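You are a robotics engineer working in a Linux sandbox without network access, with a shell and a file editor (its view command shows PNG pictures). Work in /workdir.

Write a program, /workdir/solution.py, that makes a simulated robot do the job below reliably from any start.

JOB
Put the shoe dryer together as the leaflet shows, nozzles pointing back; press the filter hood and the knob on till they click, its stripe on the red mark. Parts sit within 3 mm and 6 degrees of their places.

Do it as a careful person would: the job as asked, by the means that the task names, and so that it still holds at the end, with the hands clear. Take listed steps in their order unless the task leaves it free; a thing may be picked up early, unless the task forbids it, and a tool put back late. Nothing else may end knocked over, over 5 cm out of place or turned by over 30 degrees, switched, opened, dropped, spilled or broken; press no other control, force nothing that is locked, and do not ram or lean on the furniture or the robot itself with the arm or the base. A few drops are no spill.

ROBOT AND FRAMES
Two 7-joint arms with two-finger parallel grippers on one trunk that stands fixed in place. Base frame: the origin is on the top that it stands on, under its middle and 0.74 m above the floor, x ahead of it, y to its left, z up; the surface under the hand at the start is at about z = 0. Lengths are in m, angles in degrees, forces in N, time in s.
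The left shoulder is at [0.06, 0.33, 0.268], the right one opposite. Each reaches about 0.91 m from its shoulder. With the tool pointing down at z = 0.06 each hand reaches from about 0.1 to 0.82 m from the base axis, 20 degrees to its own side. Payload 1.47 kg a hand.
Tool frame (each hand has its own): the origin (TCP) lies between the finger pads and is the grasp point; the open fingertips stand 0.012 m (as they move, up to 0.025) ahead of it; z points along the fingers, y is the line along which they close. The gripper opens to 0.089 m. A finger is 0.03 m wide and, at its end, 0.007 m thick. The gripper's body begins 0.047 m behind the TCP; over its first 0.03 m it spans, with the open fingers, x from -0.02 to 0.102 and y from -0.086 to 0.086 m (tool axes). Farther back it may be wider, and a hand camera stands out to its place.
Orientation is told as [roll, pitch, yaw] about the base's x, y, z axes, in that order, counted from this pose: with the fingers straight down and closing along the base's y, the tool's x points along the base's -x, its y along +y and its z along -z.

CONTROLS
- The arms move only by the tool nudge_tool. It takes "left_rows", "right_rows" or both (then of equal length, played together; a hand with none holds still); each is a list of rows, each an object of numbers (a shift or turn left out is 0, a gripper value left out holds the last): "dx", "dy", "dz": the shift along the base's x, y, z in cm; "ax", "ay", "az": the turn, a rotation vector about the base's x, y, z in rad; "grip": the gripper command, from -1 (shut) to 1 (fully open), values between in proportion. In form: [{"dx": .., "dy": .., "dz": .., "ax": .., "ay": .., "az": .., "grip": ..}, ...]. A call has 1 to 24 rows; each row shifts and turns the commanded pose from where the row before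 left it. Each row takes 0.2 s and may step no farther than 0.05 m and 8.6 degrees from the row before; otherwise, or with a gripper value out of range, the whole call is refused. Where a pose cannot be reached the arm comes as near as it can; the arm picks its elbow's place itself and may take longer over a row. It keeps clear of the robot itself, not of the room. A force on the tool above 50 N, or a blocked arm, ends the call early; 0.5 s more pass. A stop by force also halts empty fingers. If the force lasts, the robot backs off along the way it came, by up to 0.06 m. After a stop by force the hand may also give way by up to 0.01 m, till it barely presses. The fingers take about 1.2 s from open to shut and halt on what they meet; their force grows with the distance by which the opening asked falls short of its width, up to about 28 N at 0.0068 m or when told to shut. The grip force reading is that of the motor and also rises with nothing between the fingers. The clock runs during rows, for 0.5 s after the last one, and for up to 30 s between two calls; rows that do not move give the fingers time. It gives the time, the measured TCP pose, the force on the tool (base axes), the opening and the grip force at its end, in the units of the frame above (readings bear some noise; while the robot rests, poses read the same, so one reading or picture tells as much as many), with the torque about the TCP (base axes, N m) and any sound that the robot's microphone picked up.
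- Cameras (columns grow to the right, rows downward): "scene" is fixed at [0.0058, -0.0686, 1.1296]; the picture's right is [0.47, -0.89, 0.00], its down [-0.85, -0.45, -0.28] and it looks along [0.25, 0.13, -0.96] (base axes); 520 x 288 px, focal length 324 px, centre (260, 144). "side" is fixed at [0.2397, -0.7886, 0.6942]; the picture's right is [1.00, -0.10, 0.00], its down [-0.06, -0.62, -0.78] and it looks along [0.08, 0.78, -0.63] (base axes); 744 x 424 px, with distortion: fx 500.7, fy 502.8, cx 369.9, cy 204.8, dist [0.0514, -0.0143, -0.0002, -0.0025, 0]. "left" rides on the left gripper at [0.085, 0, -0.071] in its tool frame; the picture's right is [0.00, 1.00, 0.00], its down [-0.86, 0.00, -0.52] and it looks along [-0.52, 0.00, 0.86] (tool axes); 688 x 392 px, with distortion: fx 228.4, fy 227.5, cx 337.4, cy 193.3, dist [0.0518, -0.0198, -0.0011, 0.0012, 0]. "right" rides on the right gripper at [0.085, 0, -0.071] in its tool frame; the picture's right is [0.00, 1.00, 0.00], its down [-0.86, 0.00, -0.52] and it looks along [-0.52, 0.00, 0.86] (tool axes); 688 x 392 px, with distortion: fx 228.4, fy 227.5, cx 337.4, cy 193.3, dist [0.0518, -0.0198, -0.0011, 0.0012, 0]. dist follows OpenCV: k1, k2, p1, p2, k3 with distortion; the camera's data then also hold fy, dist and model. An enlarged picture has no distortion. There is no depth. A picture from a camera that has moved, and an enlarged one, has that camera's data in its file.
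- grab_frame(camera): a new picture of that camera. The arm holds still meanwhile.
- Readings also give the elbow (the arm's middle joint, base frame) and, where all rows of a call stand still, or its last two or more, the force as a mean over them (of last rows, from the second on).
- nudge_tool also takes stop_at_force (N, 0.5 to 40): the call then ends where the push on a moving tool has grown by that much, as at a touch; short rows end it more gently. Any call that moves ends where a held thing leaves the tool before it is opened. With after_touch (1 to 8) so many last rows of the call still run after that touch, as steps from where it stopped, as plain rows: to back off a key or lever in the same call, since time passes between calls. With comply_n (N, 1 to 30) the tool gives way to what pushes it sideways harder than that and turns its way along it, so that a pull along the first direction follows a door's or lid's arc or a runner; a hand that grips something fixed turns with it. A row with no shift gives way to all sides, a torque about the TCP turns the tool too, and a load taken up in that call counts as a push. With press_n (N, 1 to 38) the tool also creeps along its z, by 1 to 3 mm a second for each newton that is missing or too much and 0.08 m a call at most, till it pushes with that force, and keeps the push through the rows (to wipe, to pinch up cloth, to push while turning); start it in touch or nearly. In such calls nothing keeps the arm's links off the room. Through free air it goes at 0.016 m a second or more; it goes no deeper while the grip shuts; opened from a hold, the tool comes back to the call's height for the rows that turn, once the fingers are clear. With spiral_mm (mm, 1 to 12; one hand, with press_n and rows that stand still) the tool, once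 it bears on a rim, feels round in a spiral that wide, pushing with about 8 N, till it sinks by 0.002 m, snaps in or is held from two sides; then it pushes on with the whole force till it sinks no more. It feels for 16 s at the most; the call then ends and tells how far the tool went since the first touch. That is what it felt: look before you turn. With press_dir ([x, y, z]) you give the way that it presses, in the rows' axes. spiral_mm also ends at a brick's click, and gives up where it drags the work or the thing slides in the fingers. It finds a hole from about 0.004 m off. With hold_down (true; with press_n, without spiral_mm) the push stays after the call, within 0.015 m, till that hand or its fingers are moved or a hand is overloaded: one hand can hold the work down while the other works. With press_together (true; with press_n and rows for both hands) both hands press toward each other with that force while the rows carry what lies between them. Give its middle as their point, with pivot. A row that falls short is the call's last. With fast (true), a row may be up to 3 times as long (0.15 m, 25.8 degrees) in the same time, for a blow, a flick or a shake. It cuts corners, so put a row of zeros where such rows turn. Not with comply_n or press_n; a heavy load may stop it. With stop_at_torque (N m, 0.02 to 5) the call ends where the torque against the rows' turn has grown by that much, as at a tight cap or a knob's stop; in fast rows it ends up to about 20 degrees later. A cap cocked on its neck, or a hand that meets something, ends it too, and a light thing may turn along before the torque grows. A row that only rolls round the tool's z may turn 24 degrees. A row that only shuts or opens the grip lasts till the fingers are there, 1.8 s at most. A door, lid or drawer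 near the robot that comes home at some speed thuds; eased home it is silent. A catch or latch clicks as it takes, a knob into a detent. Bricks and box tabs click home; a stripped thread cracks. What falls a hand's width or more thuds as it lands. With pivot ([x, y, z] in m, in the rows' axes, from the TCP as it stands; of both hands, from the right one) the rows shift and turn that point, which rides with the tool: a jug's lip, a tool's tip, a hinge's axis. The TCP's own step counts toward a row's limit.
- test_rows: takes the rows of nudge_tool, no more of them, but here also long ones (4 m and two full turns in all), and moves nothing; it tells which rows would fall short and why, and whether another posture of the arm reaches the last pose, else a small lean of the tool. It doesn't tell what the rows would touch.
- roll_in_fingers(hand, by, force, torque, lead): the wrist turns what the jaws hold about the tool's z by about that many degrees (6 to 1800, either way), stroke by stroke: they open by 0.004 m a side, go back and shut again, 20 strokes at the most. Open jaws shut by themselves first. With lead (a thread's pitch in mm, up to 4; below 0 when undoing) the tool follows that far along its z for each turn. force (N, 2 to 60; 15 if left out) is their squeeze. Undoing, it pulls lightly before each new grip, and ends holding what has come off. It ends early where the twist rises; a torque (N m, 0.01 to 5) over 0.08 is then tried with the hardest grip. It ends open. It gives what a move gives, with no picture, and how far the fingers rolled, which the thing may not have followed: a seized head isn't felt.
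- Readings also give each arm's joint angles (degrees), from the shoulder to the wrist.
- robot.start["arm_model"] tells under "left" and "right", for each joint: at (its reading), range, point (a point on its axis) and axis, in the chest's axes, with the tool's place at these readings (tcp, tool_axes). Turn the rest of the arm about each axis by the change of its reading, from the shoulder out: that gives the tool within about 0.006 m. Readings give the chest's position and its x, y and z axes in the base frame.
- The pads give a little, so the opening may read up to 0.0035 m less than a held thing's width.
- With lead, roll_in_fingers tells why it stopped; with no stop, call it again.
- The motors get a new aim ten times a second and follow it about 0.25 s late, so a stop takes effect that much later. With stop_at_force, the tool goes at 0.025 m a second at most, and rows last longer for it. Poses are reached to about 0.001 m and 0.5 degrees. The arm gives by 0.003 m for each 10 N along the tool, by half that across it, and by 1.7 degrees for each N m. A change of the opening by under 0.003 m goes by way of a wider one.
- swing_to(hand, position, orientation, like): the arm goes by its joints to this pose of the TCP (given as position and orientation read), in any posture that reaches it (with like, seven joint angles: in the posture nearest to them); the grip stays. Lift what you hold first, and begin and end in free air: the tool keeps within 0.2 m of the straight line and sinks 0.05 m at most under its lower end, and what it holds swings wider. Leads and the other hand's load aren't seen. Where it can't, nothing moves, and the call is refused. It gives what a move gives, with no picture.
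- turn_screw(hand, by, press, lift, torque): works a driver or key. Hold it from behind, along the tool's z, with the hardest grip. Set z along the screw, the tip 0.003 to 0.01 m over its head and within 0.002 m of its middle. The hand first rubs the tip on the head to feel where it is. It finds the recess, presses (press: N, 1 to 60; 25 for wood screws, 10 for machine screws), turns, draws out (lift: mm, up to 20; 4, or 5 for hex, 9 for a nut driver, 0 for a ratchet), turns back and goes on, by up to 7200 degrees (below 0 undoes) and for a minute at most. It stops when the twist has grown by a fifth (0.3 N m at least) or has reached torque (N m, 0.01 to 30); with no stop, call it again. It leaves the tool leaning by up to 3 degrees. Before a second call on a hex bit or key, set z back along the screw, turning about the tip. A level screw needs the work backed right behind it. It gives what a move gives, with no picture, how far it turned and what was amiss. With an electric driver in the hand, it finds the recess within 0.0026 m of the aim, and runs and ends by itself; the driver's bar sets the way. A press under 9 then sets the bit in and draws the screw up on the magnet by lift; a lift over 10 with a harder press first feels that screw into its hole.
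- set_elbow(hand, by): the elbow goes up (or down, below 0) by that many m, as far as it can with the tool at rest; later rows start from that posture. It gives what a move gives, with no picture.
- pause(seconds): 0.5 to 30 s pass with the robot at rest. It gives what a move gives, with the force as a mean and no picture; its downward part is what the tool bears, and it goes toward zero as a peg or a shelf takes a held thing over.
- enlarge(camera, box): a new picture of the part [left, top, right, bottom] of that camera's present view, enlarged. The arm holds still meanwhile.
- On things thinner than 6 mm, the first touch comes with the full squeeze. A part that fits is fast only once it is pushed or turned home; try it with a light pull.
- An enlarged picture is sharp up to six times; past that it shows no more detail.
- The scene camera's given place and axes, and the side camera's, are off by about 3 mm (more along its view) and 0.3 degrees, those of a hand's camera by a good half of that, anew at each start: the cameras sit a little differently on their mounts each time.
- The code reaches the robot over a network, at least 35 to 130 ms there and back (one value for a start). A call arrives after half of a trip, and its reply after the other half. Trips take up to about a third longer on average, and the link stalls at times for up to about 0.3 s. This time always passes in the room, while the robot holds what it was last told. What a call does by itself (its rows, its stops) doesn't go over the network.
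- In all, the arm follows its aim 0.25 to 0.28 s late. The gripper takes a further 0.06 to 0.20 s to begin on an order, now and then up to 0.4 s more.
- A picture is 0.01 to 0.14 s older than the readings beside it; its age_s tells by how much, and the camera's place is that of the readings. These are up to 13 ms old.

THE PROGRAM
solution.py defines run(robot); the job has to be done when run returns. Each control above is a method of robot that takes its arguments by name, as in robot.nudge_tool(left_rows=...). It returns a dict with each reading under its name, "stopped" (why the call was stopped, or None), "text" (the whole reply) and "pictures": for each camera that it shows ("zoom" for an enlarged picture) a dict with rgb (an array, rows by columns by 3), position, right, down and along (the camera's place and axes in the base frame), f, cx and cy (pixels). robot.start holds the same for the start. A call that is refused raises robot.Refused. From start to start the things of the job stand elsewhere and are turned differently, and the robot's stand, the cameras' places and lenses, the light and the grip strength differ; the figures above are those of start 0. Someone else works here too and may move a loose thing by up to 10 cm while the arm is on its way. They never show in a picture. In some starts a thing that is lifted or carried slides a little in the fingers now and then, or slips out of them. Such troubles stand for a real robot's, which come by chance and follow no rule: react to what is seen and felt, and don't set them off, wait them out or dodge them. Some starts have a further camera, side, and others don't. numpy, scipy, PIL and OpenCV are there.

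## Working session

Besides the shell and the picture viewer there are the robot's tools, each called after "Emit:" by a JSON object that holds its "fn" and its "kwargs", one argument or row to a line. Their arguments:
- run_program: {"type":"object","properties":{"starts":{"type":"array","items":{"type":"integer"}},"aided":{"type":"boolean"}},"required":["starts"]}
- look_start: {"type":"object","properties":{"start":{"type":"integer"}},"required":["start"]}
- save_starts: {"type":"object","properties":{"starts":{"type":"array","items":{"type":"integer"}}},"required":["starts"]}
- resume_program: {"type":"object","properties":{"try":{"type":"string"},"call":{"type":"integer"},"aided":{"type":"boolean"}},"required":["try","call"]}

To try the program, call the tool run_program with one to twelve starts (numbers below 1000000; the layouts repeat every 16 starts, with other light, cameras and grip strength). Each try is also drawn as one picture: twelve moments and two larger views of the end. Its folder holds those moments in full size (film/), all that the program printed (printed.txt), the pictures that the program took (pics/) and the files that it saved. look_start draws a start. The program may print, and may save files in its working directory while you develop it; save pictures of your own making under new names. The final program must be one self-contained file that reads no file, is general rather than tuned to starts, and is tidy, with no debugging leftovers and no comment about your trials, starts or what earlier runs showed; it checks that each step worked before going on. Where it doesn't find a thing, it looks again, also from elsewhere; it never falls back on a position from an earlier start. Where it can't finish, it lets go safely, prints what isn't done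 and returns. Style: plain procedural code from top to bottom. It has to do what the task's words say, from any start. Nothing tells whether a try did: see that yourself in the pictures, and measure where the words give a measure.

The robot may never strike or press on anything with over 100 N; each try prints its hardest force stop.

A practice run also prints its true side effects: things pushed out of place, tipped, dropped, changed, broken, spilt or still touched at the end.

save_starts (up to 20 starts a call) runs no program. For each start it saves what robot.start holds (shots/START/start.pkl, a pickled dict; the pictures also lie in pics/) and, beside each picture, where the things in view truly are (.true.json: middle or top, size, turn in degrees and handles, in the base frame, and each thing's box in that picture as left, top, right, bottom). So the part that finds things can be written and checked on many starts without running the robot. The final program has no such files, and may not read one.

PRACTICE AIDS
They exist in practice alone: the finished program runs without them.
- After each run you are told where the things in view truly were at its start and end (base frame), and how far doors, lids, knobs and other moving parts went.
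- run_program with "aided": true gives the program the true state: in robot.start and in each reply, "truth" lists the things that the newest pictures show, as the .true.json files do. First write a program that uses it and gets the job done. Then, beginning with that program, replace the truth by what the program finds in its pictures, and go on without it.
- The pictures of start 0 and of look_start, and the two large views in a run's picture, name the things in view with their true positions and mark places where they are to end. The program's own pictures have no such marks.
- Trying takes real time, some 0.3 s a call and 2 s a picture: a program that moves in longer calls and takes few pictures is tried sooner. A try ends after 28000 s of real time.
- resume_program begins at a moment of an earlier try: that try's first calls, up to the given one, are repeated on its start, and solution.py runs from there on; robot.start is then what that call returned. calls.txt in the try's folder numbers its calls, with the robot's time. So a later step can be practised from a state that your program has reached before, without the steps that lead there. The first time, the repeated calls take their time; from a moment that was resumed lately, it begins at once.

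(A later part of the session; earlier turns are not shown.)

View /workdir/pics/m.png

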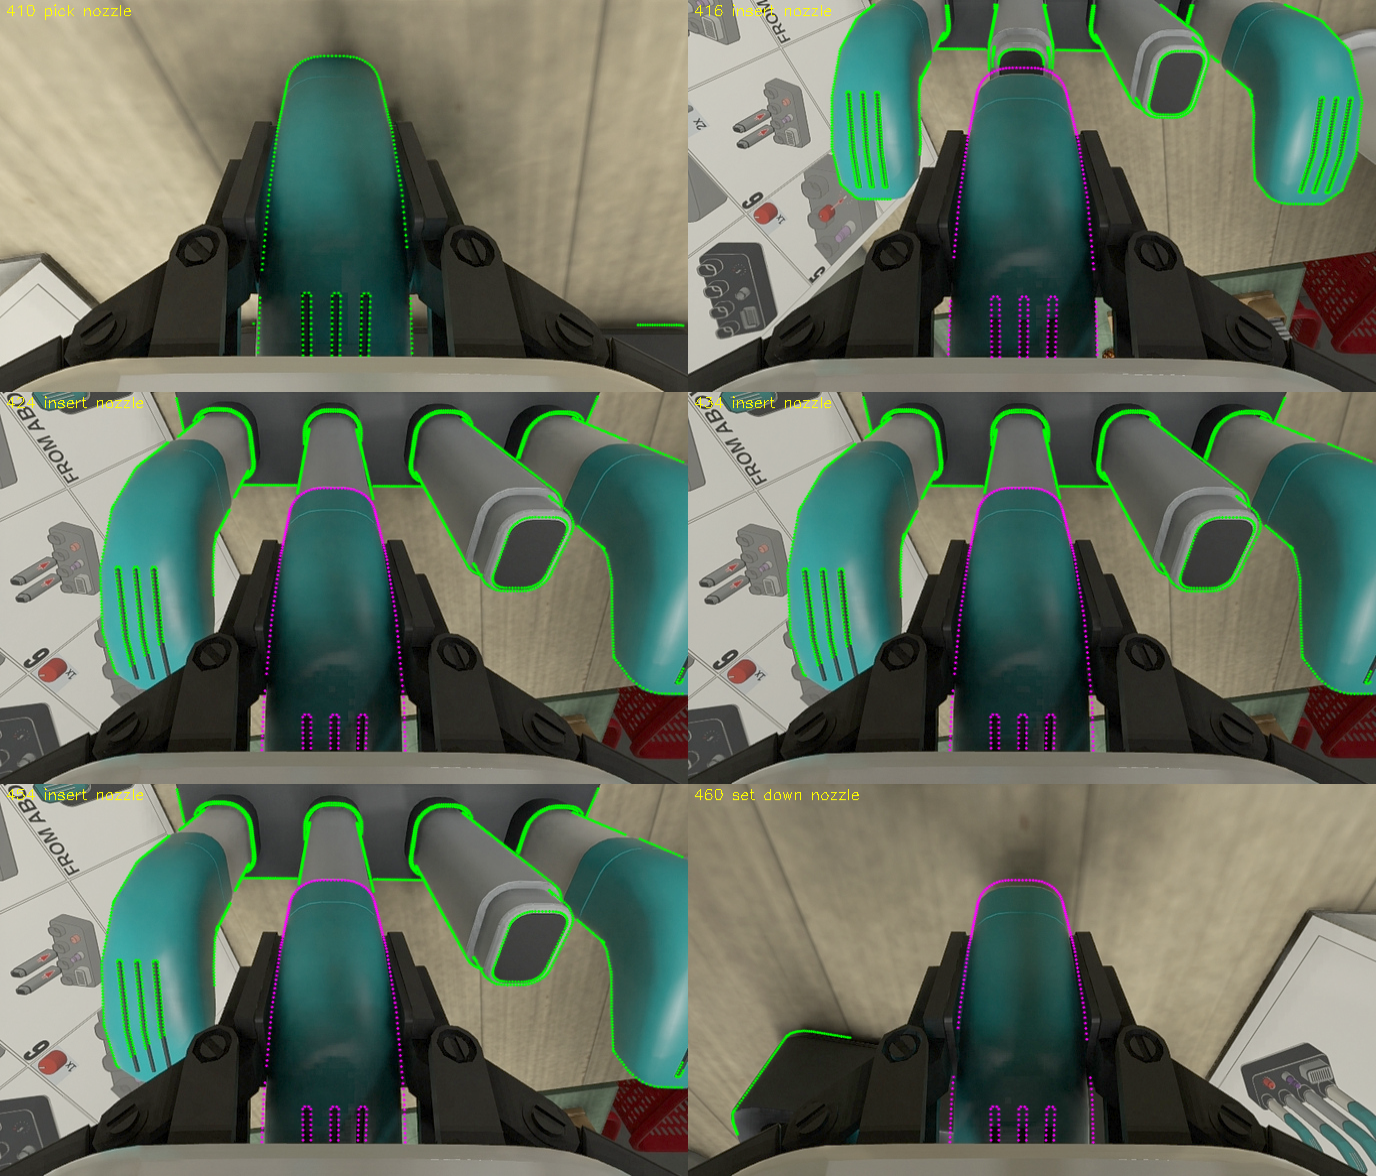

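```bash
cd /workdir; ls; cat b.sh; wc -l src/*.py; cat src/a_models.py
```

```text
b.sh
build.sh
dev
pics
runs
shots
solution.py
src
src_014
src_017
start0
#!/bin/bash
cd /workdir; ./build.sh a_models.py b_arm.py c_eyes.py d_search.py e_plan.py f_job.py; python -m pyflakes solution.py 2>/dev/null | head
  278 src/a_models.py
  137 src/b_arm.py
  175 src/c_eyes.py
  148 src/d_search.py
   69 src/dev_tools.py
  216 src/e_plan.py
  614 src/f_job.py
   55 src/x_drop.py
   20 src/x_reach.py
   16 src/x_survey.py
 1728 total
"""Put the shoe dryer together.

The hand cameras survey the table, and the outline of each part is fitted to their pictures. Then, in the
leaflet's order, each part is looked at, picked up, measured in the fingers, set into its place and checked.
Lengths are in mm, angles in degrees, and poses are 4 x 4 matrices in the base frame.
"""
import re
from itertools import product
from types import SimpleNamespace

import cv2
import numpy as np
from numpy.linalg import inv, norm
from scipy.spatial import ConvexHull
from scipy.spatial.transform import Rotation

S = SimpleNamespace()  # the robot, its latest readings and what is known of the table
SIDE = {"left": 1, "right": -1}


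class Trouble(Exception):
    """A step didn't work."""


def need(condition, complaint):
    if not condition:
        raise Trouble(complaint)


# ---------------------------------------------------------------- poses

def turn(axis, degrees):
    return Rotation.from_rotvec(np.multiply.outer(degrees, np.eye(3)["xyz".index(axis)]), degrees=True).as_matrix()


def pose(position=(0, 0, 0), rotation=np.eye(3)):
    T = np.eye(4)
    T[:3, :3], T[:3, 3] = rotation, position
    return T


def level(x, y, z=0, yaw=0):
    return pose((x, y, z), turn("z", yaw))


def pointing_down(yaw, pitch=0):
    return turn("z", yaw) @ turn("y", pitch + 180)


def raised(T, by):
    return level(0, 0, by) @ T


def twist(x):
    """The pose for a shift and a rotation vector, given as six numbers."""
    return pose(x[:3], Rotation.from_rotvec(x[3:6], degrees=True).as_matrix())


def moved(T, points):
    return np.asarray(points, float) @ T[:3, :3].T + T[:3, 3]


def apart(A, B):
    """The shift and the rotation vector that lead from pose A to pose B."""
    return B[:3, 3] - A[:3, 3], Rotation.from_matrix(B[:3, :3] @ A[:3, :3].T).as_rotvec(degrees=True)


def unit(v):
    return v / np.maximum(norm(v, axis=-1, keepdims=True), 1e-9)


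# ---------------------------------------------------------------- the shapes of the parts

# How red, green and blue change across an edge, from outside to inside. ANY stands for any change.
LIGHT, DARK, ANY = (0.3, 0.4, 0.3), (-0.3, -0.4, -0.3), (0, 0, 0)
RED, TEAL, PURPLE, YELLOW, PALE = (1, -1, 0), (-1, 0.5, 0.5), (0.2, -1, 0.8), (0.5, 0.5, -1), (0, 0, 1)


def ring(width, length, radius, z, x=0, y=0):
    """A level rectangle with rounded corners."""
    radius = min(radius, width / 2 - 0.02, length / 2 - 0.02)
    angle = np.radians(np.add.outer([0, 90, 180, 270], np.linspace(0, 90, 7))).ravel()
    return np.c_[x + np.repeat([1, -1, -1, 1], 7) * (width / 2 - radius) + radius * np.cos(angle),
                 y + np.repeat([1, 1, -1, -1], 7) * (length / 2 - radius) + radius * np.sin(angle), np.full(28, z)]


def disc(radius, z, x=0, y=0):
    return ring(2 * radius, 2 * radius, radius, z, x, y)


def bar(width, length, z, x=0, y=0):
    return np.array([[1, 1, 0], [-1, 1, 0], [-1, -1, 0], [1, -1, 0]]) * [width / 2, length / 2, 0] + [x, y, z]


def mark(corners, colour, facing=(0, 0, 1), scale=0):
    """The edges of a patch, each as start, end, its two faces' normals, colour and the pixels a mm it takes to see it."""
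    rest = np.tile([*facing, *np.negative(facing), *colour, scale], (len(corners), 1))
    return np.c_[corners, np.roll(corners, -1, 0), rest]


def outline(rings, colour):
    """The edges of the body through these rings. One shows where its first face is seen and its second is not."""
    here = np.array(rings)
    ahead = np.roll(here, -1, 1)
    sides = unit(np.cross(ahead[1:] - here[:-1], here[1:] - ahead[:-1]))
    ends = unit(np.cross(here, ahead).sum(1, keepdims=True)).repeat(here.shape[1], 1)
    faces = np.concatenate([-ends[:1], sides, ends[-1:]])
    around = np.concatenate([here, ahead, faces[1:], faces[:-1]], 2)
    along = np.concatenate([here[:-1], here[1:], np.roll(sides, 1, 1), sides], 2)
    edges = np.concatenate([around, along]).reshape(-1, 12)
    edges = np.r_[edges, edges[:, [3, 4, 5, 0, 1, 2, 9, 10, 11, 6, 7, 8]]]
    return np.c_[edges, np.tile([*colour, 0], (len(edges), 1))]


def convex(points):
    middle = points.mean(0)
    return SimpleNamespace(points=points, planes=np.unique(ConvexHull(points).equations.round(4), axis=0),
                           middle=middle, radius=norm(points - middle, axis=1).max())


def shape(name, bodies, edges, **more):
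    """A kind of thing: convex pieces that fill it, and points 1.5 mm apart along its edges."""
    edges = np.concatenate(edges)
    step = edges[:, 3:6] - edges[:, :3]
    counts = np.round(norm(step, axis=1) / 1.5 + 0.3).astype(int)
    which = np.repeat(np.arange(len(edges)), counts)
    share = np.concatenate([(np.arange(n) + 0.5) / n for n in counts if n])[:, None]
    pieces = [convex(np.concatenate(rings[i:i + 2])) for rings in bodies for i in range(len(rings) - 1)
              if abs(rings[i + 1][:, 2].mean() - rings[i][:, 2].mean()) > 0.1]
    corners = np.concatenate([piece.points for piece in pieces])
    return SimpleNamespace(name=name, pieces=pieces, corners=corners, middle=(corners.min(0) + corners.max(0)) / 2,
                           points=edges[which, :3] + share * step[which], tangents=unit(step[which]),
                           front=edges[which, 6:9], back=edges[which, 9:12], colours=edges[which, 12:15],
                           scales=edges[which, 15], **more)


def rests(sides):
    """The ways in which a prism can rest, each as a tip about x after a turn about its own axis."""
    return [(0, 0)] + [(90, spin) for spin in range(0, 360, 360 // sides)] + [(180, 0)]


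def resting(kind, tip, spin):
    """The pose of a part that rests like this on the table, with its middle over the origin."""
    T = pose(rotation=turn("x", tip) @ turn("z", spin))
    return level(*-moved(T, kind.middle)[:2], -moved(T, kind.corners)[:, 2].min()) @ T


DECK = 56
TRAY, WELL, DIAL = (-88, -42), (12, -42), (95, -42)
SOCKETS = [(-117, 40), (-39, 40), (39, 40), (117, 40)]


def base_shape():
    body = [ring(308.4, 162.6, 21.4, 4), ring(308.4, 162.6, 21.4, 53.8), ring(305, 159.2, 19.7, DECK)]
    bodies, edges = [body], [outline(body, DARK), mark(moved(level(*DIAL), bar(2.7, 7.8, DECK, 0, 21.2)), RED)]
    edges += [mark(moved(level(*DIAL, 0, -30 * i), bar(1.3, 4.3, DECK, 0, 19.4)), LIGHT) for i in range(1, 10)]
    collars = [(TRAY, 76.2, 46.3, 8.1, 1.8, 66), (WELL, 33.2, 33.2, 16.6, 2.1, 72)]
    for at, width, length, radius, wall, top in collars + [(at, 40.8, 54.8, 16.5, 1.55, 76) for at in SOCKETS]:
        bodies.append([ring(width, length, radius, z, *at) for z in (DECK, top)])
        edges += [mark(bodies[-1][1], LIGHT), mark(ring(width - 2 * wall, length - 2 * wall, radius - wall, top, *at), DARK)]
    return shape("base", bodies, edges, symmetry=360)


def filter_shape():
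    body = [ring(69.8, 39.8, 4.9, z) for z in (0, 20.2)]
    pleats = [mark(bar(3.0, 31.7, 20.4, 4.84 * i), PALE, scale=1) for i in range(-6, 7)]
    return shape("filter", [body], [outline(body, YELLOW)] + pleats, symmetry=180, entry=10, rests=rests(4),
                 grips=[(0, 40, 0, 11.5, 0), (90, 70, 0, 11.5, 1.5)], waists=[(0, 40, 0, 10), (90, 70, 0, 10)])


def hood_shape():
    body = [ring(83, 53, 11.5, 0), ring(83, 53, 11.5, 23.4), ring(80.1, 50.1, 10, 24.9)]
    slots = [mark(bar(3.64, 34, 25, 7.5 * i), DARK) for i in range(-4, 5)]
    hollow = mark(ring(78, 48, 9, 0)[::-1], DARK, (0, 0, -1))
    return shape("filter hood", [body], [outline(body, ANY), hollow] + slots, symmetry=180, entry=20, rests=rests(4),
                 grips=[(0, 53, 0, 6, 0), (90, 83, 0, 6, 6)], waists=[(0, 53, 0, 12), (90, 83, 0, 12)])


def cartridge_shape():
    body = [disc(12.5, 0), disc(12.5, 32.5), disc(10.9, 32.51), disc(10.9, 39.5)]
    return shape("cartridge", [body], [outline(body, PURPLE)], symmetry=30, entry=16, rests=rests(12),
                 grips=[(yaw, 25, 0, 19, 0) for yaw in range(0, 180, 30)],
                 waists=[(yaw, 25, 0, 20) for yaw in range(0, 180, 30)])


def knob_shape():
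    body = [disc(15.9, 0), disc(15.9, 16.8), disc(15.2, 17.8)]
    stripe, hole = mark(bar(2.53, 10.56, 18.4, 0, 8.3), PALE), mark(disc(4, 0)[::-1], DARK, (0, 0, -1))
    return shape("knob", [body], [outline(body, RED), stripe, hole], symmetry=360, entry=10, rests=rests(8),
                 grips=[(yaw, 32, 0, 4, 0) for yaw in range(0, 180, 45)],
                 waists=[(yaw, 32, 0, 9) for yaw in range(0, 180, 45)])


def tube_shape(name, shoulder):
    body = [ring(34, 48, 13, 0), ring(34, 48, 13, shoulder), ring(28.4, 42.2, 10, shoulder + 0.01),
            ring(28.4, 42.2, 10, shoulder + 11), ring(26.4, 40.2, 9, shoulder + 13.8)]
    return shape(name, [body], [outline(body, ANY), mark(ring(22, 36, 7, shoulder + 14), DARK)],
                 symmetry=180, entry=20, rests=rests(4), shoulder=shoulder,
                 grips=[(90, 34, 0, shoulder - 28, 0), (0, 48, 0, shoulder - 28, 0.3),
                        (90, 34, 0, shoulder - 14, 1.5), (0, 48, 0, shoulder - 14, 1.8),
                        (90, 34, -8, shoulder - 16, 4), (90, 34, 8, shoulder - 16, 4)],
                 waists=[(yaw, width, 0, shoulder - below) for yaw, width in ((0, 48), (90, 34)) for below in (15, 40)])


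def nozzle_shape():
    """The spout points along y."""
    sections = [(0, 0, 0, 49.4, 35.8, 13.6), (0.1, 29.9, 0, 49.8, 36.3, 14.3), (4.8, 43.5, 22.6, 47.2, 37.4, 14.2),
                (17.8, 56.8, 43.4, 38.7, 40.1, 12), (37.75, 67.7, 63.1, 25, 42.8, 6.5),
                (56, 75, 67, 18.25, 39.2, 4.8), (64, 77.9, 70.1, 13.5, 26.9, 5.1)]
    body = [moved(pose((0, y, z), turn("x", -lean)), ring(width, length, radius, 0))
            for y, z, lean, length, width, radius in sections]
    line = np.array([(0, 2.8, 70.1), (0, 30.7, 80.9), (0, 51.8, 85.35)])
    slots = [mark(np.r_[line + (x + 1, 0, 0), line[::-1] + (x - 1, 0, 0)], (0, -0.5, -0.5), (0, -0.3, 0.95))
             for x in (-7.04, 0, 7.04)]
    socket = mark(ring(30.5, 44.5, 11, 0)[::-1], DARK, (0, 0, -1))
    return shape("nozzle", [body], [outline(body, TEAL), socket] + slots, symmetry=360, entry=14,
                 rests=[(0, 0), (30, 0), (-60, 0), (90, 90), (90, 270), (136, 0)],
                 grips=[(90, 40, 2, 22, 0), (90, 40, 4, 30, 1)], waists=[(90, 40, 6, 40), (0, 53, 1.7, 15)])


# symmetry: the smallest turn that leaves a part as it was; entry: how far it slides in or on;
# grips: the closing direction, the width there, the place along y, the fingertips' height and a cost;
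# waists: where to hold it when it has fallen, as closing direction, width, and the place along y and z.
BASE, FILTER, HOOD, CARTRIDGE, KNOB = base_shape(), filter_shape(), hood_shape(), cartridge_shape(), knob_shape()
LONG_TUBE, SHORT_TUBE, NOZZLE = tube_shape("long tube", 125), tube_shape("short tube", 75), nozzle_shape()
COLUMN = SimpleNamespace(pieces=[convex(np.r_[disc(66, 0), disc(66, 330)])])
POST = SimpleNamespace(pieces=[convex(np.r_[disc(50, 0), disc(50, 100)]),
                               convex(np.r_[ring(190, 48, 8, 100, -27), ring(190, 48, 8, 148, -27)]),
                               convex(np.r_[ring(120, 46, 23, 148, -37), ring(120, 46, 23, 900, -37)])])


# ---------------------------------------------------------------- the shape of the hand

FULL_OPENING = 88.8


def tips_ahead(opening):
    """How far the fingertips stand ahead of the TCP: the fingers swing on links."""
    return np.sqrt(55 ** 2 - (opening / 2 - 9) ** 2) - 30


def finger_boxes(narrow, wide):
    """The room that the fingers and their links take between two openings, as opposite corners."""
    boxes = []
    for side in (1, -1):
        for near, far, thick in ((0, 10, 7), (10, 38, 14), (38, 46, 21), (46, 57, 35), (57, 100, 50)):
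            inner = narrow / 2 if near < 38 else narrow / 2 - 2 * (near - 38)
            boxes.append([(-15, side * inner, tips_ahead(wide) - far),
                          (15, side * min(wide / 2 + thick, 88), tips_ahead(narrow) - near)])
    return boxes


HAND_BOXES = [[(-25, -54, -100), (32, 54, -45)], [(-40, -54, -250), (40, 54, -100)], [(-58, -20, -122), (-30, 20, -78)],
              [(72, -23, -98), (112, 23, -60)], [(32, -10, -125), (80, 10, -85)]]


def box_points(box, spacing):
    """Points all over a box's surface."""
    lines = [np.linspace(a, b, int(abs(b - a) / spacing) + 2) for a, b in zip(*box)]
    points = np.stack(np.meshgrid(*lines), -1).reshape(-1, 3)
    return points[(np.isclose(points, box[0]) | np.isclose(points, box[1])).any(1)]


def finger_pieces(width):
    """The palm, the fingers and their links, as far as they block the hand camera's view."""
    half, tip = width / 2, tips_ahead(width)
    finger = [(half + 0.5, tip - 1), (half + 6, tip - 1), (half + 13, tip - 24), (half + 14, tip - 42), (half + 0.5, tip - 42)]
    link = [(half + 3, tip - 42), (half + 10, tip - 36), (half + 18, tip - 42), (half + 30, tip - 57), (60, -62), (18, -60)]
    return [convex(box_points([(-22, -54, -100), (23, 54, -48)], 1000))] + [
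        convex(np.array([(x, side * y, z) for x in (-14.5, 14.5) for y, z in corners]))
        for corners in (finger, link) for side in (1, -1)]


def hand_points(narrow, wide):
    return np.concatenate([box_points(box, 8) for box in finger_boxes(narrow, wide)]
                          + [box_points(box, 14) for box in HAND_BOXES])
```

```bash
cd /workdir; cat src/b_arm.py
```

```text
# ---------------------------------------------------------------- the arms

# Joints 5 and 6 are kept well inside their ranges, so that the wrist never has to flip over.
JOINT_RANGE = np.array([[-175, 175], [-116, 118], [-175, 175], [-3, 181], [-100, 100], [0, 178], [-175, 175]])
UPPER_ARM, FOREARM, WRIST = np.array([52.5, 0, 293]), np.array([-77.6, 0, 342.5]), np.array([-76, 0, 246.8])
TRAVEL_HEIGHT = 420


def shoulder(hand):
    return np.array([60, 330 * SIDE[hand], 268])


def command(name, **arguments):
    reply = getattr(S.robot, name)(**arguments)
    if "left_position" in reply:
        S.readings = reply
    for sound in re.findall(r"\b(snap|click|pop)\b", " ".join(re.findall("heard:.*", reply["text"]))):
        S.clicked = sound != "pop"
    dev_call(name, arguments, reply)  #dev
    return reply


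def tool(hand):
    lean = Rotation.from_euler("xyz", S.readings[hand + "_orientation"], degrees=True).as_matrix()
    return pose(1000 * np.array(S.readings[hand + "_position"]), lean @ pointing_down(0))


def opening(hand):
    return 1000 * S.readings[hand + "_opening"]


def joints(hand):
    return np.array(S.readings[hand + "_joint angles"], float)


def arm_at(hand, angles):
    """The elbow, the wrist and the tool's pose at these joint angles."""
    q = np.array(angles)
    q[::2] *= -SIDE[hand]
    upper = turn("z", q[0]) @ turn("y", q[1]) @ turn("z", q[2])
    fore = upper @ turn("y", q[3])
    last = fore @ turn("z", q[4]) @ turn("y", q[5])
    elbow, wrist, tcp = shoulder(hand) + np.cumsum([upper @ UPPER_ARM, fore @ FOREARM, last @ WRIST], 0)
    return elbow, wrist, pose(tcp, last @ turn("z", q[6] - 180))


def postures(hand, T):
    """The joint angles that reach a pose, and how awkward each set is, the easiest first."""
    q7 = np.arange(-174.0, 175, 3)
    wrist = T[:3, :3] @ turn("z", 180 - q7)
    reach = T[:3, 3] - wrist @ WRIST - shoulder(hand)
    bend = ((reach ** 2).sum(1) - UPPER_ARM @ UPPER_ARM - FOREARM @ FOREARM) / (2 * norm(UPPER_ARM) * norm(FOREARM))
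    q4 = np.degrees(np.arccos(bend.clip(-1, 1)) + np.arctan2(*UPPER_ARM[::2]) - np.arctan2(*FOREARM[::2]))
    in_fore, in_wrist = turn("y", -q4) @ UPPER_ARM + FOREARM, np.einsum("nji,nj->ni", wrist, reach)
    slope = in_fore[:, 2] / np.hypot(in_wrist[:, 0], in_wrist[:, 2])
    q6 = np.degrees(-np.arccos(slope.clip(-1, 1)) - np.arctan2(in_wrist[:, 0], in_wrist[:, 2]))
    across = np.einsum("nij,nj->ni", turn("y", q6), in_wrist)
    q5 = np.degrees(np.arctan2(0, in_fore[:, 0]) - np.arctan2(across[:, 1], across[:, 0]))
    upper = wrist @ turn("y", -q6) @ turn("z", -q5) @ turn("y", -q4)
    q1, q2, q3 = np.degrees([np.arctan2(upper[:, 1, 2], upper[:, 0, 2]), np.arccos(upper[:, 2, 2].clip(-1, 1)),
                             np.arctan2(upper[:, 2, 1], -upper[:, 2, 0])])
    q = np.r_[np.c_[q1, q2, q3, q4, q5, q6, q7], np.c_[q1 + 180, -q2, q3 + 180, q4, q5, q6, q7]]
    q[:, ::2] = (180 - SIDE[hand] * q[:, ::2]) % 360 - 180
    q[:, 5] = (q[:, 5] + 135) % 360 - 135
    room = np.minimum(q - JOINT_RANGE[:, 0], JOINT_RANGE[:, 1] - q).min(1)
    cost = ((q[:, [2, 4]] / 70) ** 2).sum(1) + (np.maximum(0, 15 - room) / 8) ** 2 + (q[:, 0] / 200) ** 2
    cost[(room < 2) | np.tile((abs(bend) > 0.97) | (abs(slope) > 1), 2)] = np.inf
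    order = np.argsort(cost)[:np.isfinite(cost).sum()]
    return q[order], cost[order]


def nearest_posture(hand, T, like):
    q, cost = postures(hand, T)
    return q[np.argmin(norm(q - like, axis=1) / 30 + cost)] if len(q) else None


def rows_between(A, B, step, angle=6):
    """Rows that lead straight from one pose to another, in steps of at most this length and angle."""
    shift, spin = apart(A, B)
    count = int(max(norm(shift) / step, norm(spin) / angle)) + 1
    values = np.r_[shift / 10, np.radians(spin)] / count
    return [dict(zip(("dx", "dy", "dz", "ax", "ay", "az"), values.tolist()))] * count


def in_reach(hand, T):
    """Whether the robot says that the arm, in the posture planned for it, can go down to this pose from above."""
    above = nearest_posture(hand, raised(T, 120), postures(hand, T)[0][0])
    way = [tool(hand)] + [arm_at(hand, q)[2] for q in np.linspace(joints(hand), above, 9)[1:]]
    way += [raised(T, by) for by in (90, 60, 30, 0)]
    rows = [rows_between(A, B, 5000, 360)[0] for A, B in zip(way, way[1:])]
    short = re.search(r"fall short: row (?:\d+, )*(\d+)", command("test_rows", **{hand + "_rows": rows})["text"])
    return not short or int(short[1]) <= len(rows) - 4


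def glide(hand, T, step=30, touch=None):
    """Move straight to a pose and come to rest. Tells whether nothing stopped the hand."""
    rows = rows_between(tool(hand), T, step) + [{"dz": 0}] * 3
    guard = {"stop_at_force": touch} if touch else {}
    for first in range(0, len(rows), 24):
        if command("nudge_tool", **{hand + "_rows": rows[first:first + 24]}, **guard)["stopped"]:
            return False
    return True


def swing(hand, T, like=None):
    """Go to a pose by the joints and come to rest. Tells whether the hand got there."""
    if like is None:
        q = postures(hand, T)[0]
        if not len(q):
            return False
        like = q[0]
    lean = Rotation.from_matrix(T[:3, :3] @ pointing_down(0).T).as_euler("xyz", degrees=True)
    try:
        reply = command("swing_to", hand=hand, position=(T[:3, 3] / 1000).tolist(), orientation=lean.tolist(),
                        like=like.tolist())
    except S.robot.Refused as refusal:
        log("swing refused", dev_sag(hand, like), joints(hand).round(), like.round())  #dev
        return False
    command("pause", seconds=0.6)
    return not reply["stopped"] and norm(apart(tool(hand), T)[0]) < 10


def set_opening(hand, width):
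    grip = float(np.clip(2 * width / FULL_OPENING - 1, -1, 1))
    command("nudge_tool", **{hand + "_rows": [{"grip": grip}] + [{"dz": 0}] * 3})


def rise(hand, height):
    """Go straight up to this height, unless the hand is there already."""
    here = tool(hand)
    return here[2, 3] > height - 5 or glide(hand, raised(here, height - here[2, 3]))


def parking(hand):
    return pose((280, 450 * SIDE[hand], TRAVEL_HEIGHT), pointing_down(180))
```

```bash
cd /workdir; cat src/c_eyes.py src/d_search.py
```

```text
# ---------------------------------------------------------------- pictures

def camera_pose(picture):
    return pose(1000 * np.array(picture["position"]), np.c_[picture["right"], picture["down"], picture["along"]])


def take_shot(hand, around=None):
    """An undistorted picture from a hand: its whole view, or the part of it that shows these points."""
    lens = S.robot.start["pictures"][hand]
    size = np.array(lens["rgb"].shape[1::-1])
    middle, half = size / 2, size / 2
    if around is not None:
        seen = moved(inv(tool(hand) @ S.mount[hand]), around)
        pixels = (lens["f"] * seen[:, :2] / np.maximum(seen[:, 2:], 20) + (lens["cx"], lens["cy"])).clip(0, size)
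        half = size * np.clip((np.ptp(pixels, axis=0) / size).max() * 1.05, 1 / 6, 1) / 2
        middle = np.clip((pixels.min(0) + pixels.max(0)) / 2, half, size - half)
    box = np.r_[middle - half, middle + half].round().astype(int).tolist()
    picture = command("enlarge", camera=hand, box=box)["pictures"]["zoom"]
    shot = SimpleNamespace(hand=hand, rgb=picture["rgb"], f=picture["f"], tool=tool(hand), smooth={},
                           centre=np.array([picture["cx"], picture["cy"]]) - 0.5, fingers=finger_pieces(opening(hand)))
    shot.opening = opening(hand); dev_shot(shot)  #dev
    return shot


def surroundings(T, kind, margin):
    """The corners of a box around a thing."""
    return moved(T, box_points((kind.corners.min(0) - margin, kind.corners.max(0) + margin), 1000))


def eye(shot):
    """The pose of the camera that took a shot."""
    return shot.tool @ S.mount[shot.hand]


def project(shot, points):
    seen = moved(inv(eye(shot)), points)
    return shot.centre + shot.f * seen[..., :2] / np.maximum(seen[..., 2:], 1)


def colours_at(shot, pixels, blur):
    blur = round(4 * blur) / 4
    if blur not in shot.smooth:
        shot.smooth[blur] = cv2.GaussianBlur(shot.rgb.astype(np.float32), (0, 0), blur)
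    return cv2.remap(shot.smooth[blur], pixels.astype(np.float32), None, cv2.INTER_LINEAR, None, cv2.BORDER_REPLICATE)


def viewpoint(hand, target, distance, yaw, pitch):
    """The tool pose that puts a point in the middle of the hand's picture."""
    camera = pose(rotation=pointing_down(yaw, pitch)) @ S.mount[hand]
    return pose(target - camera[:3, 3] - distance * camera[:3, 2], pointing_down(yaw, pitch))


# ---------------------------------------------------------------- fitting a shape to pictures

def hidden(pieces, T, shot, points, margin):
    """Which points lie behind these convex pieces, grown by a margin and set at pose T."""
    start = moved(inv(T), eye(shot)[:3, 3])
    rays = moved(inv(T), points) - start
    result = np.zeros(len(points), bool)
    for piece in pieces:
        share = np.clip(rays @ (piece.middle - start) / (rays ** 2).sum(1), 0, 1)
        near = norm(start + share[:, None] * rays - piece.middle, axis=1) < piece.radius + margin
        if near.any():
            slope = rays[near] @ piece.planes[:, :3].T + 1e-9
            crossing = (margin - piece.planes @ np.r_[start, 1]) / slope
            result[near] |= np.where(slope < 0, crossing, 0).max(1) < np.where(slope > 0, crossing, 1).min(1).clip(max=1)
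    return result


def seen_edges(shot, kind, T, others):
    """The edge points of a thing that a picture shows, with their pixels and outward directions."""
    sight = moved(inv(T), eye(shot)[:3, 3]) - kind.points
    index = np.flatnonzero(((kind.front * sight).sum(1) > 0) & ((kind.back * sight).sum(1) < 0))
    points = moved(T, kind.points[index])
    pixels = project(shot, points)
    scale = shot.f / moved(inv(eye(shot)), points)[:, 2]
    shown = ((pixels > 4) & (pixels < np.array(shot.rgb.shape[1::-1]) - 5)).all(1) & (scale > kind.scales[index])
    for pieces, at, margin in [(shot.fingers, shot.tool, 1.2), (kind.pieces, T, -0.6)] + [
            (other.kind.pieces, other.pose, 1) for other in others]:
        shown[shown] = ~hidden(pieces, at, shot, points[shown], margin)
    index, points, pixels, scale = index[shown], points[shown], pixels[shown], scale[shown]
    along = unit(project(shot, points + 0.1 * kind.tangents[index] @ T[:3, :3].T) - pixels)
    return SimpleNamespace(count=len(index), points=points, pixels=pixels, along=along, scale=scale,
                           outward=along @ [[0, 1], [-1, 0]], colours=kind.colours[index])


def likeness(shots, kind, T, others):
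    """How well the pictures' edges run along a thing's edges, from about 0 to 1, and how many points tell."""
    marks = [np.zeros(0)]
    for shot in shots:
        edges = seen_edges(shot, kind, T, others)
        if edges.count:
            blur = max(0.75, 0.4 * np.median(edges.scale))
            steps = blur * np.stack([edges.outward, -edges.outward, edges.along, -edges.along], 1)
            around = colours_at(shot, edges.pixels[:, None] + steps, blur)
            across, along = around[:, 1] - around[:, 0], around[:, 3] - around[:, 2]
            a, b = (across * edges.colours).sum(1), (along * edges.colours).sum(1)
            a2, b2 = (across ** 2).mean(1), (along ** 2).mean(1)
            marks.append(np.where(edges.colours.any(1), a * abs(a) / (a * a + b * b + 30), (a2 - b2) / (a2 + b2 + 30)))
    marks = np.concatenate(marks)
    return marks.sum() / (len(marks) + 10), len(marks)


def edge_offsets(shot, edges, reach):
    """How far outward of each edge point the picture's edge lies, and how clear it is."""
    span = max(2.5, reach * np.median(edges.scale))
    step = max(0.75, span / 8)
    offsets = step * np.arange(-int(span / step) - 2, int(span / step) + 3)
    line = colours_at(shot, edges.pixels[:, None] + offsets[:, None] * edges.outward[:, None], step)
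    change = line[:, :-2] - line[:, 2:]
    strength = np.where(edges.colours.any(1)[:, None], (change * edges.colours[:, None]).sum(2), norm(change, axis=2) * 0.6)
    before, here, after = strength[:, :-2], strength[:, 1:-1], strength[:, 2:]
    peaks = np.where((here >= before) & (here > after) & (here > 0), here, 0)
    best = np.arange(edges.count), (np.sqrt(peaks) * np.exp(-(offsets[2:-2] / span) ** 2)).argmax(1)
    between = (before - after)[best] / np.minimum(2 * (before - 2 * here + after)[best], -1e-6)
    return (offsets[2:-2][best[1]] + step * between.clip(-1, 1)) / edges.scale, peaks[best] ** 2 / (peaks[best] ** 2 + 36)


def leverage(frame, points, directions):
    """How far points go along these directions for each mm and degree that a frame moves."""
    R = frame[:3, :3]
    return np.c_[directions @ R, np.radians(np.cross(points - frame[:3, 3], directions) @ R)]


STANDING, LYING = (30, 30, 0, 0, 0, 30), (30, 30, 10, 10, 10, 30)


def fit(shots, kind, T, others, reaches, freedom=STANDING, frame=None, calibrate=False):
    """Move a pose until the thing's edges lie on the pictures' edges, seeking them within each reach in turn.

    freedom tells how far it may well be off, along and about the axes of the frame. With calibrate, the
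    mount of the camera that took the pictures is put right as well.
    """
    frame = pose(T[:3, 3]) if frame is None else frame
    spread = np.r_[freedom, np.array([2, 2, 3, 0.3, 0.3, 0.3]) * calibrate]
    total = np.zeros(12)
    for reach in reaches:
        rows = [np.zeros((0, 15))]
        for shot in shots:
            edges = seen_edges(shot, kind, T, others)
            if edges.count:
                offset, clear = edge_offsets(shot, edges, reach)
                slant = -((edges.pixels - shot.centre) * edges.outward).sum(1) / shot.f
                directions = np.c_[edges.outward, slant] @ eye(shot)[:3, :3].T
                rows.append(np.c_[leverage(frame, edges.points, directions), -leverage(eye(shot), edges.points, directions),
                                  offset, clear, np.hypot(0.2, 0.3 / edges.scale)])
        rows = np.concatenate(rows)
        effect, (offset, clear, noise) = rows[:, :12] * spread, rows[:, 12:].T
        x = np.zeros(12)
        for tolerance in np.geomspace(reach / 2, reach / 6, 5):
            weight = 0.1 * clear / noise ** 2 / (1 + ((offset - effect @ x) / np.maximum(noise, tolerance)) ** 2)
            x = np.linalg.solve((effect.T * weight) @ effect + np.eye(12), effect.T @ (weight * offset) - total)
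        total += x
        T = frame @ twist((x * spread)[:6]) @ inv(frame) @ T
        if calibrate:
            S.mount[shots[0].hand] = S.mount[shots[0].hand] @ twist((x * spread)[6:])
    return T


def fit_standing(shots, kind, T, others, reach):
    """Fit a thing that rests on the table, whichever way it is turned."""
    T = fit(shots, kind, T, others, (reach, reach / 2))
    middle = pose(moved(T, kind.middle))
    turns = (0, 180) if kind is BASE else range(-12 * (kind.symmetry // 24), kind.symmetry // 2, 12)
    T = likeliest(shots, kind, [middle @ level(0, 0, 0, yaw) @ inv(middle) @ T for yaw in turns], others)
    T = fit(shots, kind, T, others, (reach / 2, 3, 2))
    if kind in (FILTER, HOOD):  # their stripes also match when they are off by one or two
        T = likeliest(shots, kind, [T @ level(x, 0) for x in np.arange(-15, 15.1, 0.5)], others)
    return fit(shots, kind, T, others, (2, 1.5))


def likeliest(shots, kind, poses, others):
    return max(poses, key=lambda T: likeness(shots, kind, T, others)[0])


# ---------------------------------------------------------------- searching the table

MAP_CORNER, MAP_SIZE = np.array([-200, -900]), np.array([1200, 1800])
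TALLEST, NEAR_EDGE = 280, -30


def map_shape(cell):
    return tuple(MAP_SIZE[::-1] // cell)


def map_places(cell):
    return MAP_CORNER + cell * np.indices(map_shape(cell))[::-1].transpose(1, 2, 0)


def from_above(shot, image, z, cell, outside=0):
    """What an image of a shot holds for each cell of a map at height z."""
    plane = np.array([[cell, 0, MAP_CORNER[0]], [0, cell, MAP_CORNER[1]], [0, 0, z], [0, 0, 1]])
    lens = np.array([[shot.f, 0, shot.centre[0]], [0, shot.f, shot.centre[1]], [0, 0, 1]])
    return cv2.warpPerspective(image.astype(np.float32), lens @ (inv(eye(shot)) @ plane)[:3], map_shape(cell)[::-1],
                               flags=cv2.INTER_NEAREST | cv2.WARP_INVERSE_MAP, borderValue=outside)


def paint(image, points, value):
    """Raise an image to this value within the convex outline of the points."""
    hull = cv2.convexHull(points.round().clip(-5000, 5000).astype(np.int32))
    x, y, width, height = cv2.boundingRect(hull)
    window = image[max(y, 0):max(y + height, 0), max(x, 0):max(x + width, 0)]
    if window.size:
        inside = cv2.fillConvexPoly(np.zeros(window.shape, np.uint8), hull - (max(x, 0), max(y, 0)), 1) > 0
        window[inside] = np.maximum(window[inside], value)


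def sort_colours(shot, overview):
    """Note which pixels of a wide picture pass the hand, show the table, or have the colour of each kind of part.

    Colours are taken relative to the table's, which an overview shows.
    """
    height, width = shot.rgb.shape[:2]
    rays = (np.mgrid[:width:4, :height:4].T + 1.5 - shot.centre) / shot.f
    ends = moved(eye(shot), 200 * np.c_[rays.reshape(-1, 2), np.ones(rays.size // 2)])
    passing = ~hidden(shot.fingers, shot.tool, shot, ends, 3).reshape(rays.shape[:2])
    shot.free = np.kron(passing, np.ones((4, 4), bool))[:height, :width]
    smooth = cv2.GaussianBlur(shot.rgb, (0, 0), 0.8)
    logs = np.log(smooth + np.float32(4))
    tint = np.dstack([logs[..., 0] - logs[..., 1], logs[..., 2] - logs[..., 1], logs[..., 1]])
    if overview:
        u, v = project(shot, np.mgrid[80:500:6, -450:450:6, 0:1].reshape(3, -1).T).astype(int).T
        inside = (u >= 0) & (u < width) & (v >= 0) & (v < height)
        samples = tint[v[inside], u[inside]][shot.free[v[inside], u[inside]]]
        S.tint[shot.hand] = np.median(samples[samples[:, 1] < np.percentile(samples[:, 1], 60)], 0)
    red, blue, bright = (tint - S.tint[shot.hand]).transpose(2, 0, 1)
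    spot = logs[..., 1] - np.log(cv2.medianBlur(smooth[..., 1].copy(), 61) + np.float32(4))

    def ramp(value, none, full):
        return np.clip((value - none) / (full - none), 0, 1)

    shot.table = shot.free & (abs(red - 0.01) < 0.055) & (abs(blue + 0.02) < 0.12) & (bright > -1.1)
    grey = ramp(red, -0.3, -0.2) * ramp(red, 0.03, -0.02) * ramp(blue, 0.03, 0.11)
    yellow = ramp(abs(red - 0.02), 0.16, 0.08) * ramp(blue, 0.14, 0.07) * ramp(np.maximum(spot, -blue), 0.08, 0.22)
    shot.hues = {"base": grey * ramp(bright, 0.1, -0.3), "filter": yellow, "filter hood": grey * ramp(bright, -1, -0.6),
                 "cartridge": ramp(blue, 0.3, 0.45) * ramp(red, -0.05, 0.05), "knob": ramp(red, 0.12, 0.3) * ramp(blue, 0.4, 0.3),
                 "long tube": grey, "short tube": grey, "nozzle": ramp(red, -0.2, -0.4) * ramp(blue, 0, 0.1)}
    return shot


def guesses(shots, kind, rest, count, region):
    """Poses on the table where all pictures show a thing's colour inside it and another colour around it.

    rest is how the thing lies; region tells which cells of a 4 mm map come into question.
    """
    corners = moved(rest, kind.corners)
    radius = int(norm(corners[:, :2], axis=1).max() / 4) + 6
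    heights = corners[:, 2].min() + np.ptp(corners[:, 2]) * np.array([0.2, 0.5, 0.8])
    layers = []
    for z in heights:
        votes = sum(from_above(shot, shot.hues[kind.name] * shot.free, z, 4) for shot in shots)
        layers.append((votes / (sum(from_above(shot, shot.free, z, 4) for shot in shots) + 0.3)) ** 2)
    grid = 4 * np.mgrid[-radius:radius + 1, -radius:radius + 1].T.reshape(-1, 2)
    yaws = np.arange(0, kind.symmetry if rest[2, 2] > 0.99 else 360, 6 if kind is BASE else 20)
    matches = np.zeros((len(yaws),) + map_shape(4), np.float32)
    for match, yaw in zip(matches, yaws):
        for layer, z in zip(layers, heights):
            points = moved(inv(level(0, 0, 0, yaw) @ rest), np.c_[grid, np.full(len(grid), z)])
            gap = np.min([(points @ p.planes[:, :3].T + p.planes[:, 3]).max(1) for p in kind.pieces], 0)
            within, around = gap < 0.5, (gap > 6) & (gap < 20)
            pattern = within / max(within.sum(), 1) - around / max(around.sum(), 1)
            match += cv2.filter2D(layer, -1, pattern.reshape(2 * radius + 1, -1)) / 3
    best, found = matches.max(0) * region, []
    while len(found) < count and best.max() > 0.1:
        row, column = np.unravel_index(best.argmax(), best.shape)
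        found.append(level(*(MAP_CORNER + (4 * column, 4 * row)), 0, yaws[matches[:, row, column].argmax()]) @ rest)
        cv2.circle(best, (int(column), int(row)), max(8, radius // 2), 0, -1)
    return found


def far_edge(shots):
    """The x at which the table ends and the wall begins."""
    votes = sum(from_above(shot, shot.table, 0, 4) for shot in shots)
    table = votes > 0.4 * sum(from_above(shot, shot.free, 0, 4) for shot in shots)
    share = table[(-600 - MAP_CORNER[1]) // 4:(600 - MAP_CORNER[1]) // 4].mean(0)
    x = MAP_CORNER[0] + 4 * np.arange(len(share))
    return x[(x > 400) & ((share < 0.05) | (x == x[-1]))][0]


def clutter_map(shots, things):
    """A 2 mm map of how high anything else may stand: the room that no line of sight to the table crosses."""
    heights = np.arange(0, TALLEST, 10)
    clear = np.zeros((len(heights),) + map_shape(4), bool)
    for shot in shots:
        known = np.zeros(shot.table.shape, np.float32)
        for thing in things:
            for piece in thing.kind.pieces:
                points = moved(thing.pose, piece.points)
                paint(known, project(shot, points), points[:, 2].max())
        known = cv2.dilate(known, np.ones((7, 7)))
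        table = cv2.erode(cv2.medianBlur(shot.table.astype(np.uint8), 3), np.ones((3, 3))) > 0
        ends = np.where(table, 0, np.where((known > 0) & shot.free, known, np.inf))
        for layer, z in zip(clear, heights):
            layer |= from_above(shot, ends, z, 4, np.inf) <= z
    clutter = np.where(clear, 0, heights[:, None, None] + 10).max(0).astype(np.float32)
    clutter = cv2.resize(clutter, map_shape(2)[::-1], interpolation=cv2.INTER_NEAREST)
    unknown = widened(height_map(things + fixtures()), 14) == 0
    unknown[:, :(NEAR_EDGE - MAP_CORNER[0]) // 2] = False
    footing = ~clear[0] | ~clear[8] & (map_places(4)[..., 0] > 150)  # things stand on the table or hang low over it
    footing = cv2.resize(np.uint8(footing), map_shape(2)[::-1], interpolation=cv2.INTER_NEAREST) * unknown
    return clutter * unknown * widened(cv2.morphologyEx(footing, cv2.MORPH_OPEN, np.ones((10, 10))), 30)


def widened(heights, by):
    return cv2.dilate(heights, cv2.getStructuringElement(cv2.MORPH_ELLIPSE, (by + 1, by + 1)))


def fixtures():
    """The robot's own columns and the post of its head."""
    return [SimpleNamespace(kind=COLUMN, pose=level(*shoulder(hand)[:2])) for hand in SIDE] + [
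        SimpleNamespace(kind=POST, pose=level(0, 0))]


def height_map(things):
    """A 2 mm map of how high these things stand."""
    heights = np.zeros(map_shape(2), np.float32)
    for thing in things:
        for piece in thing.kind.pieces:
            points = moved(thing.pose, piece.points)
            paint(heights, (points[:, :2] - MAP_CORNER) / 2, points[:, 2].max())
    return heights
```

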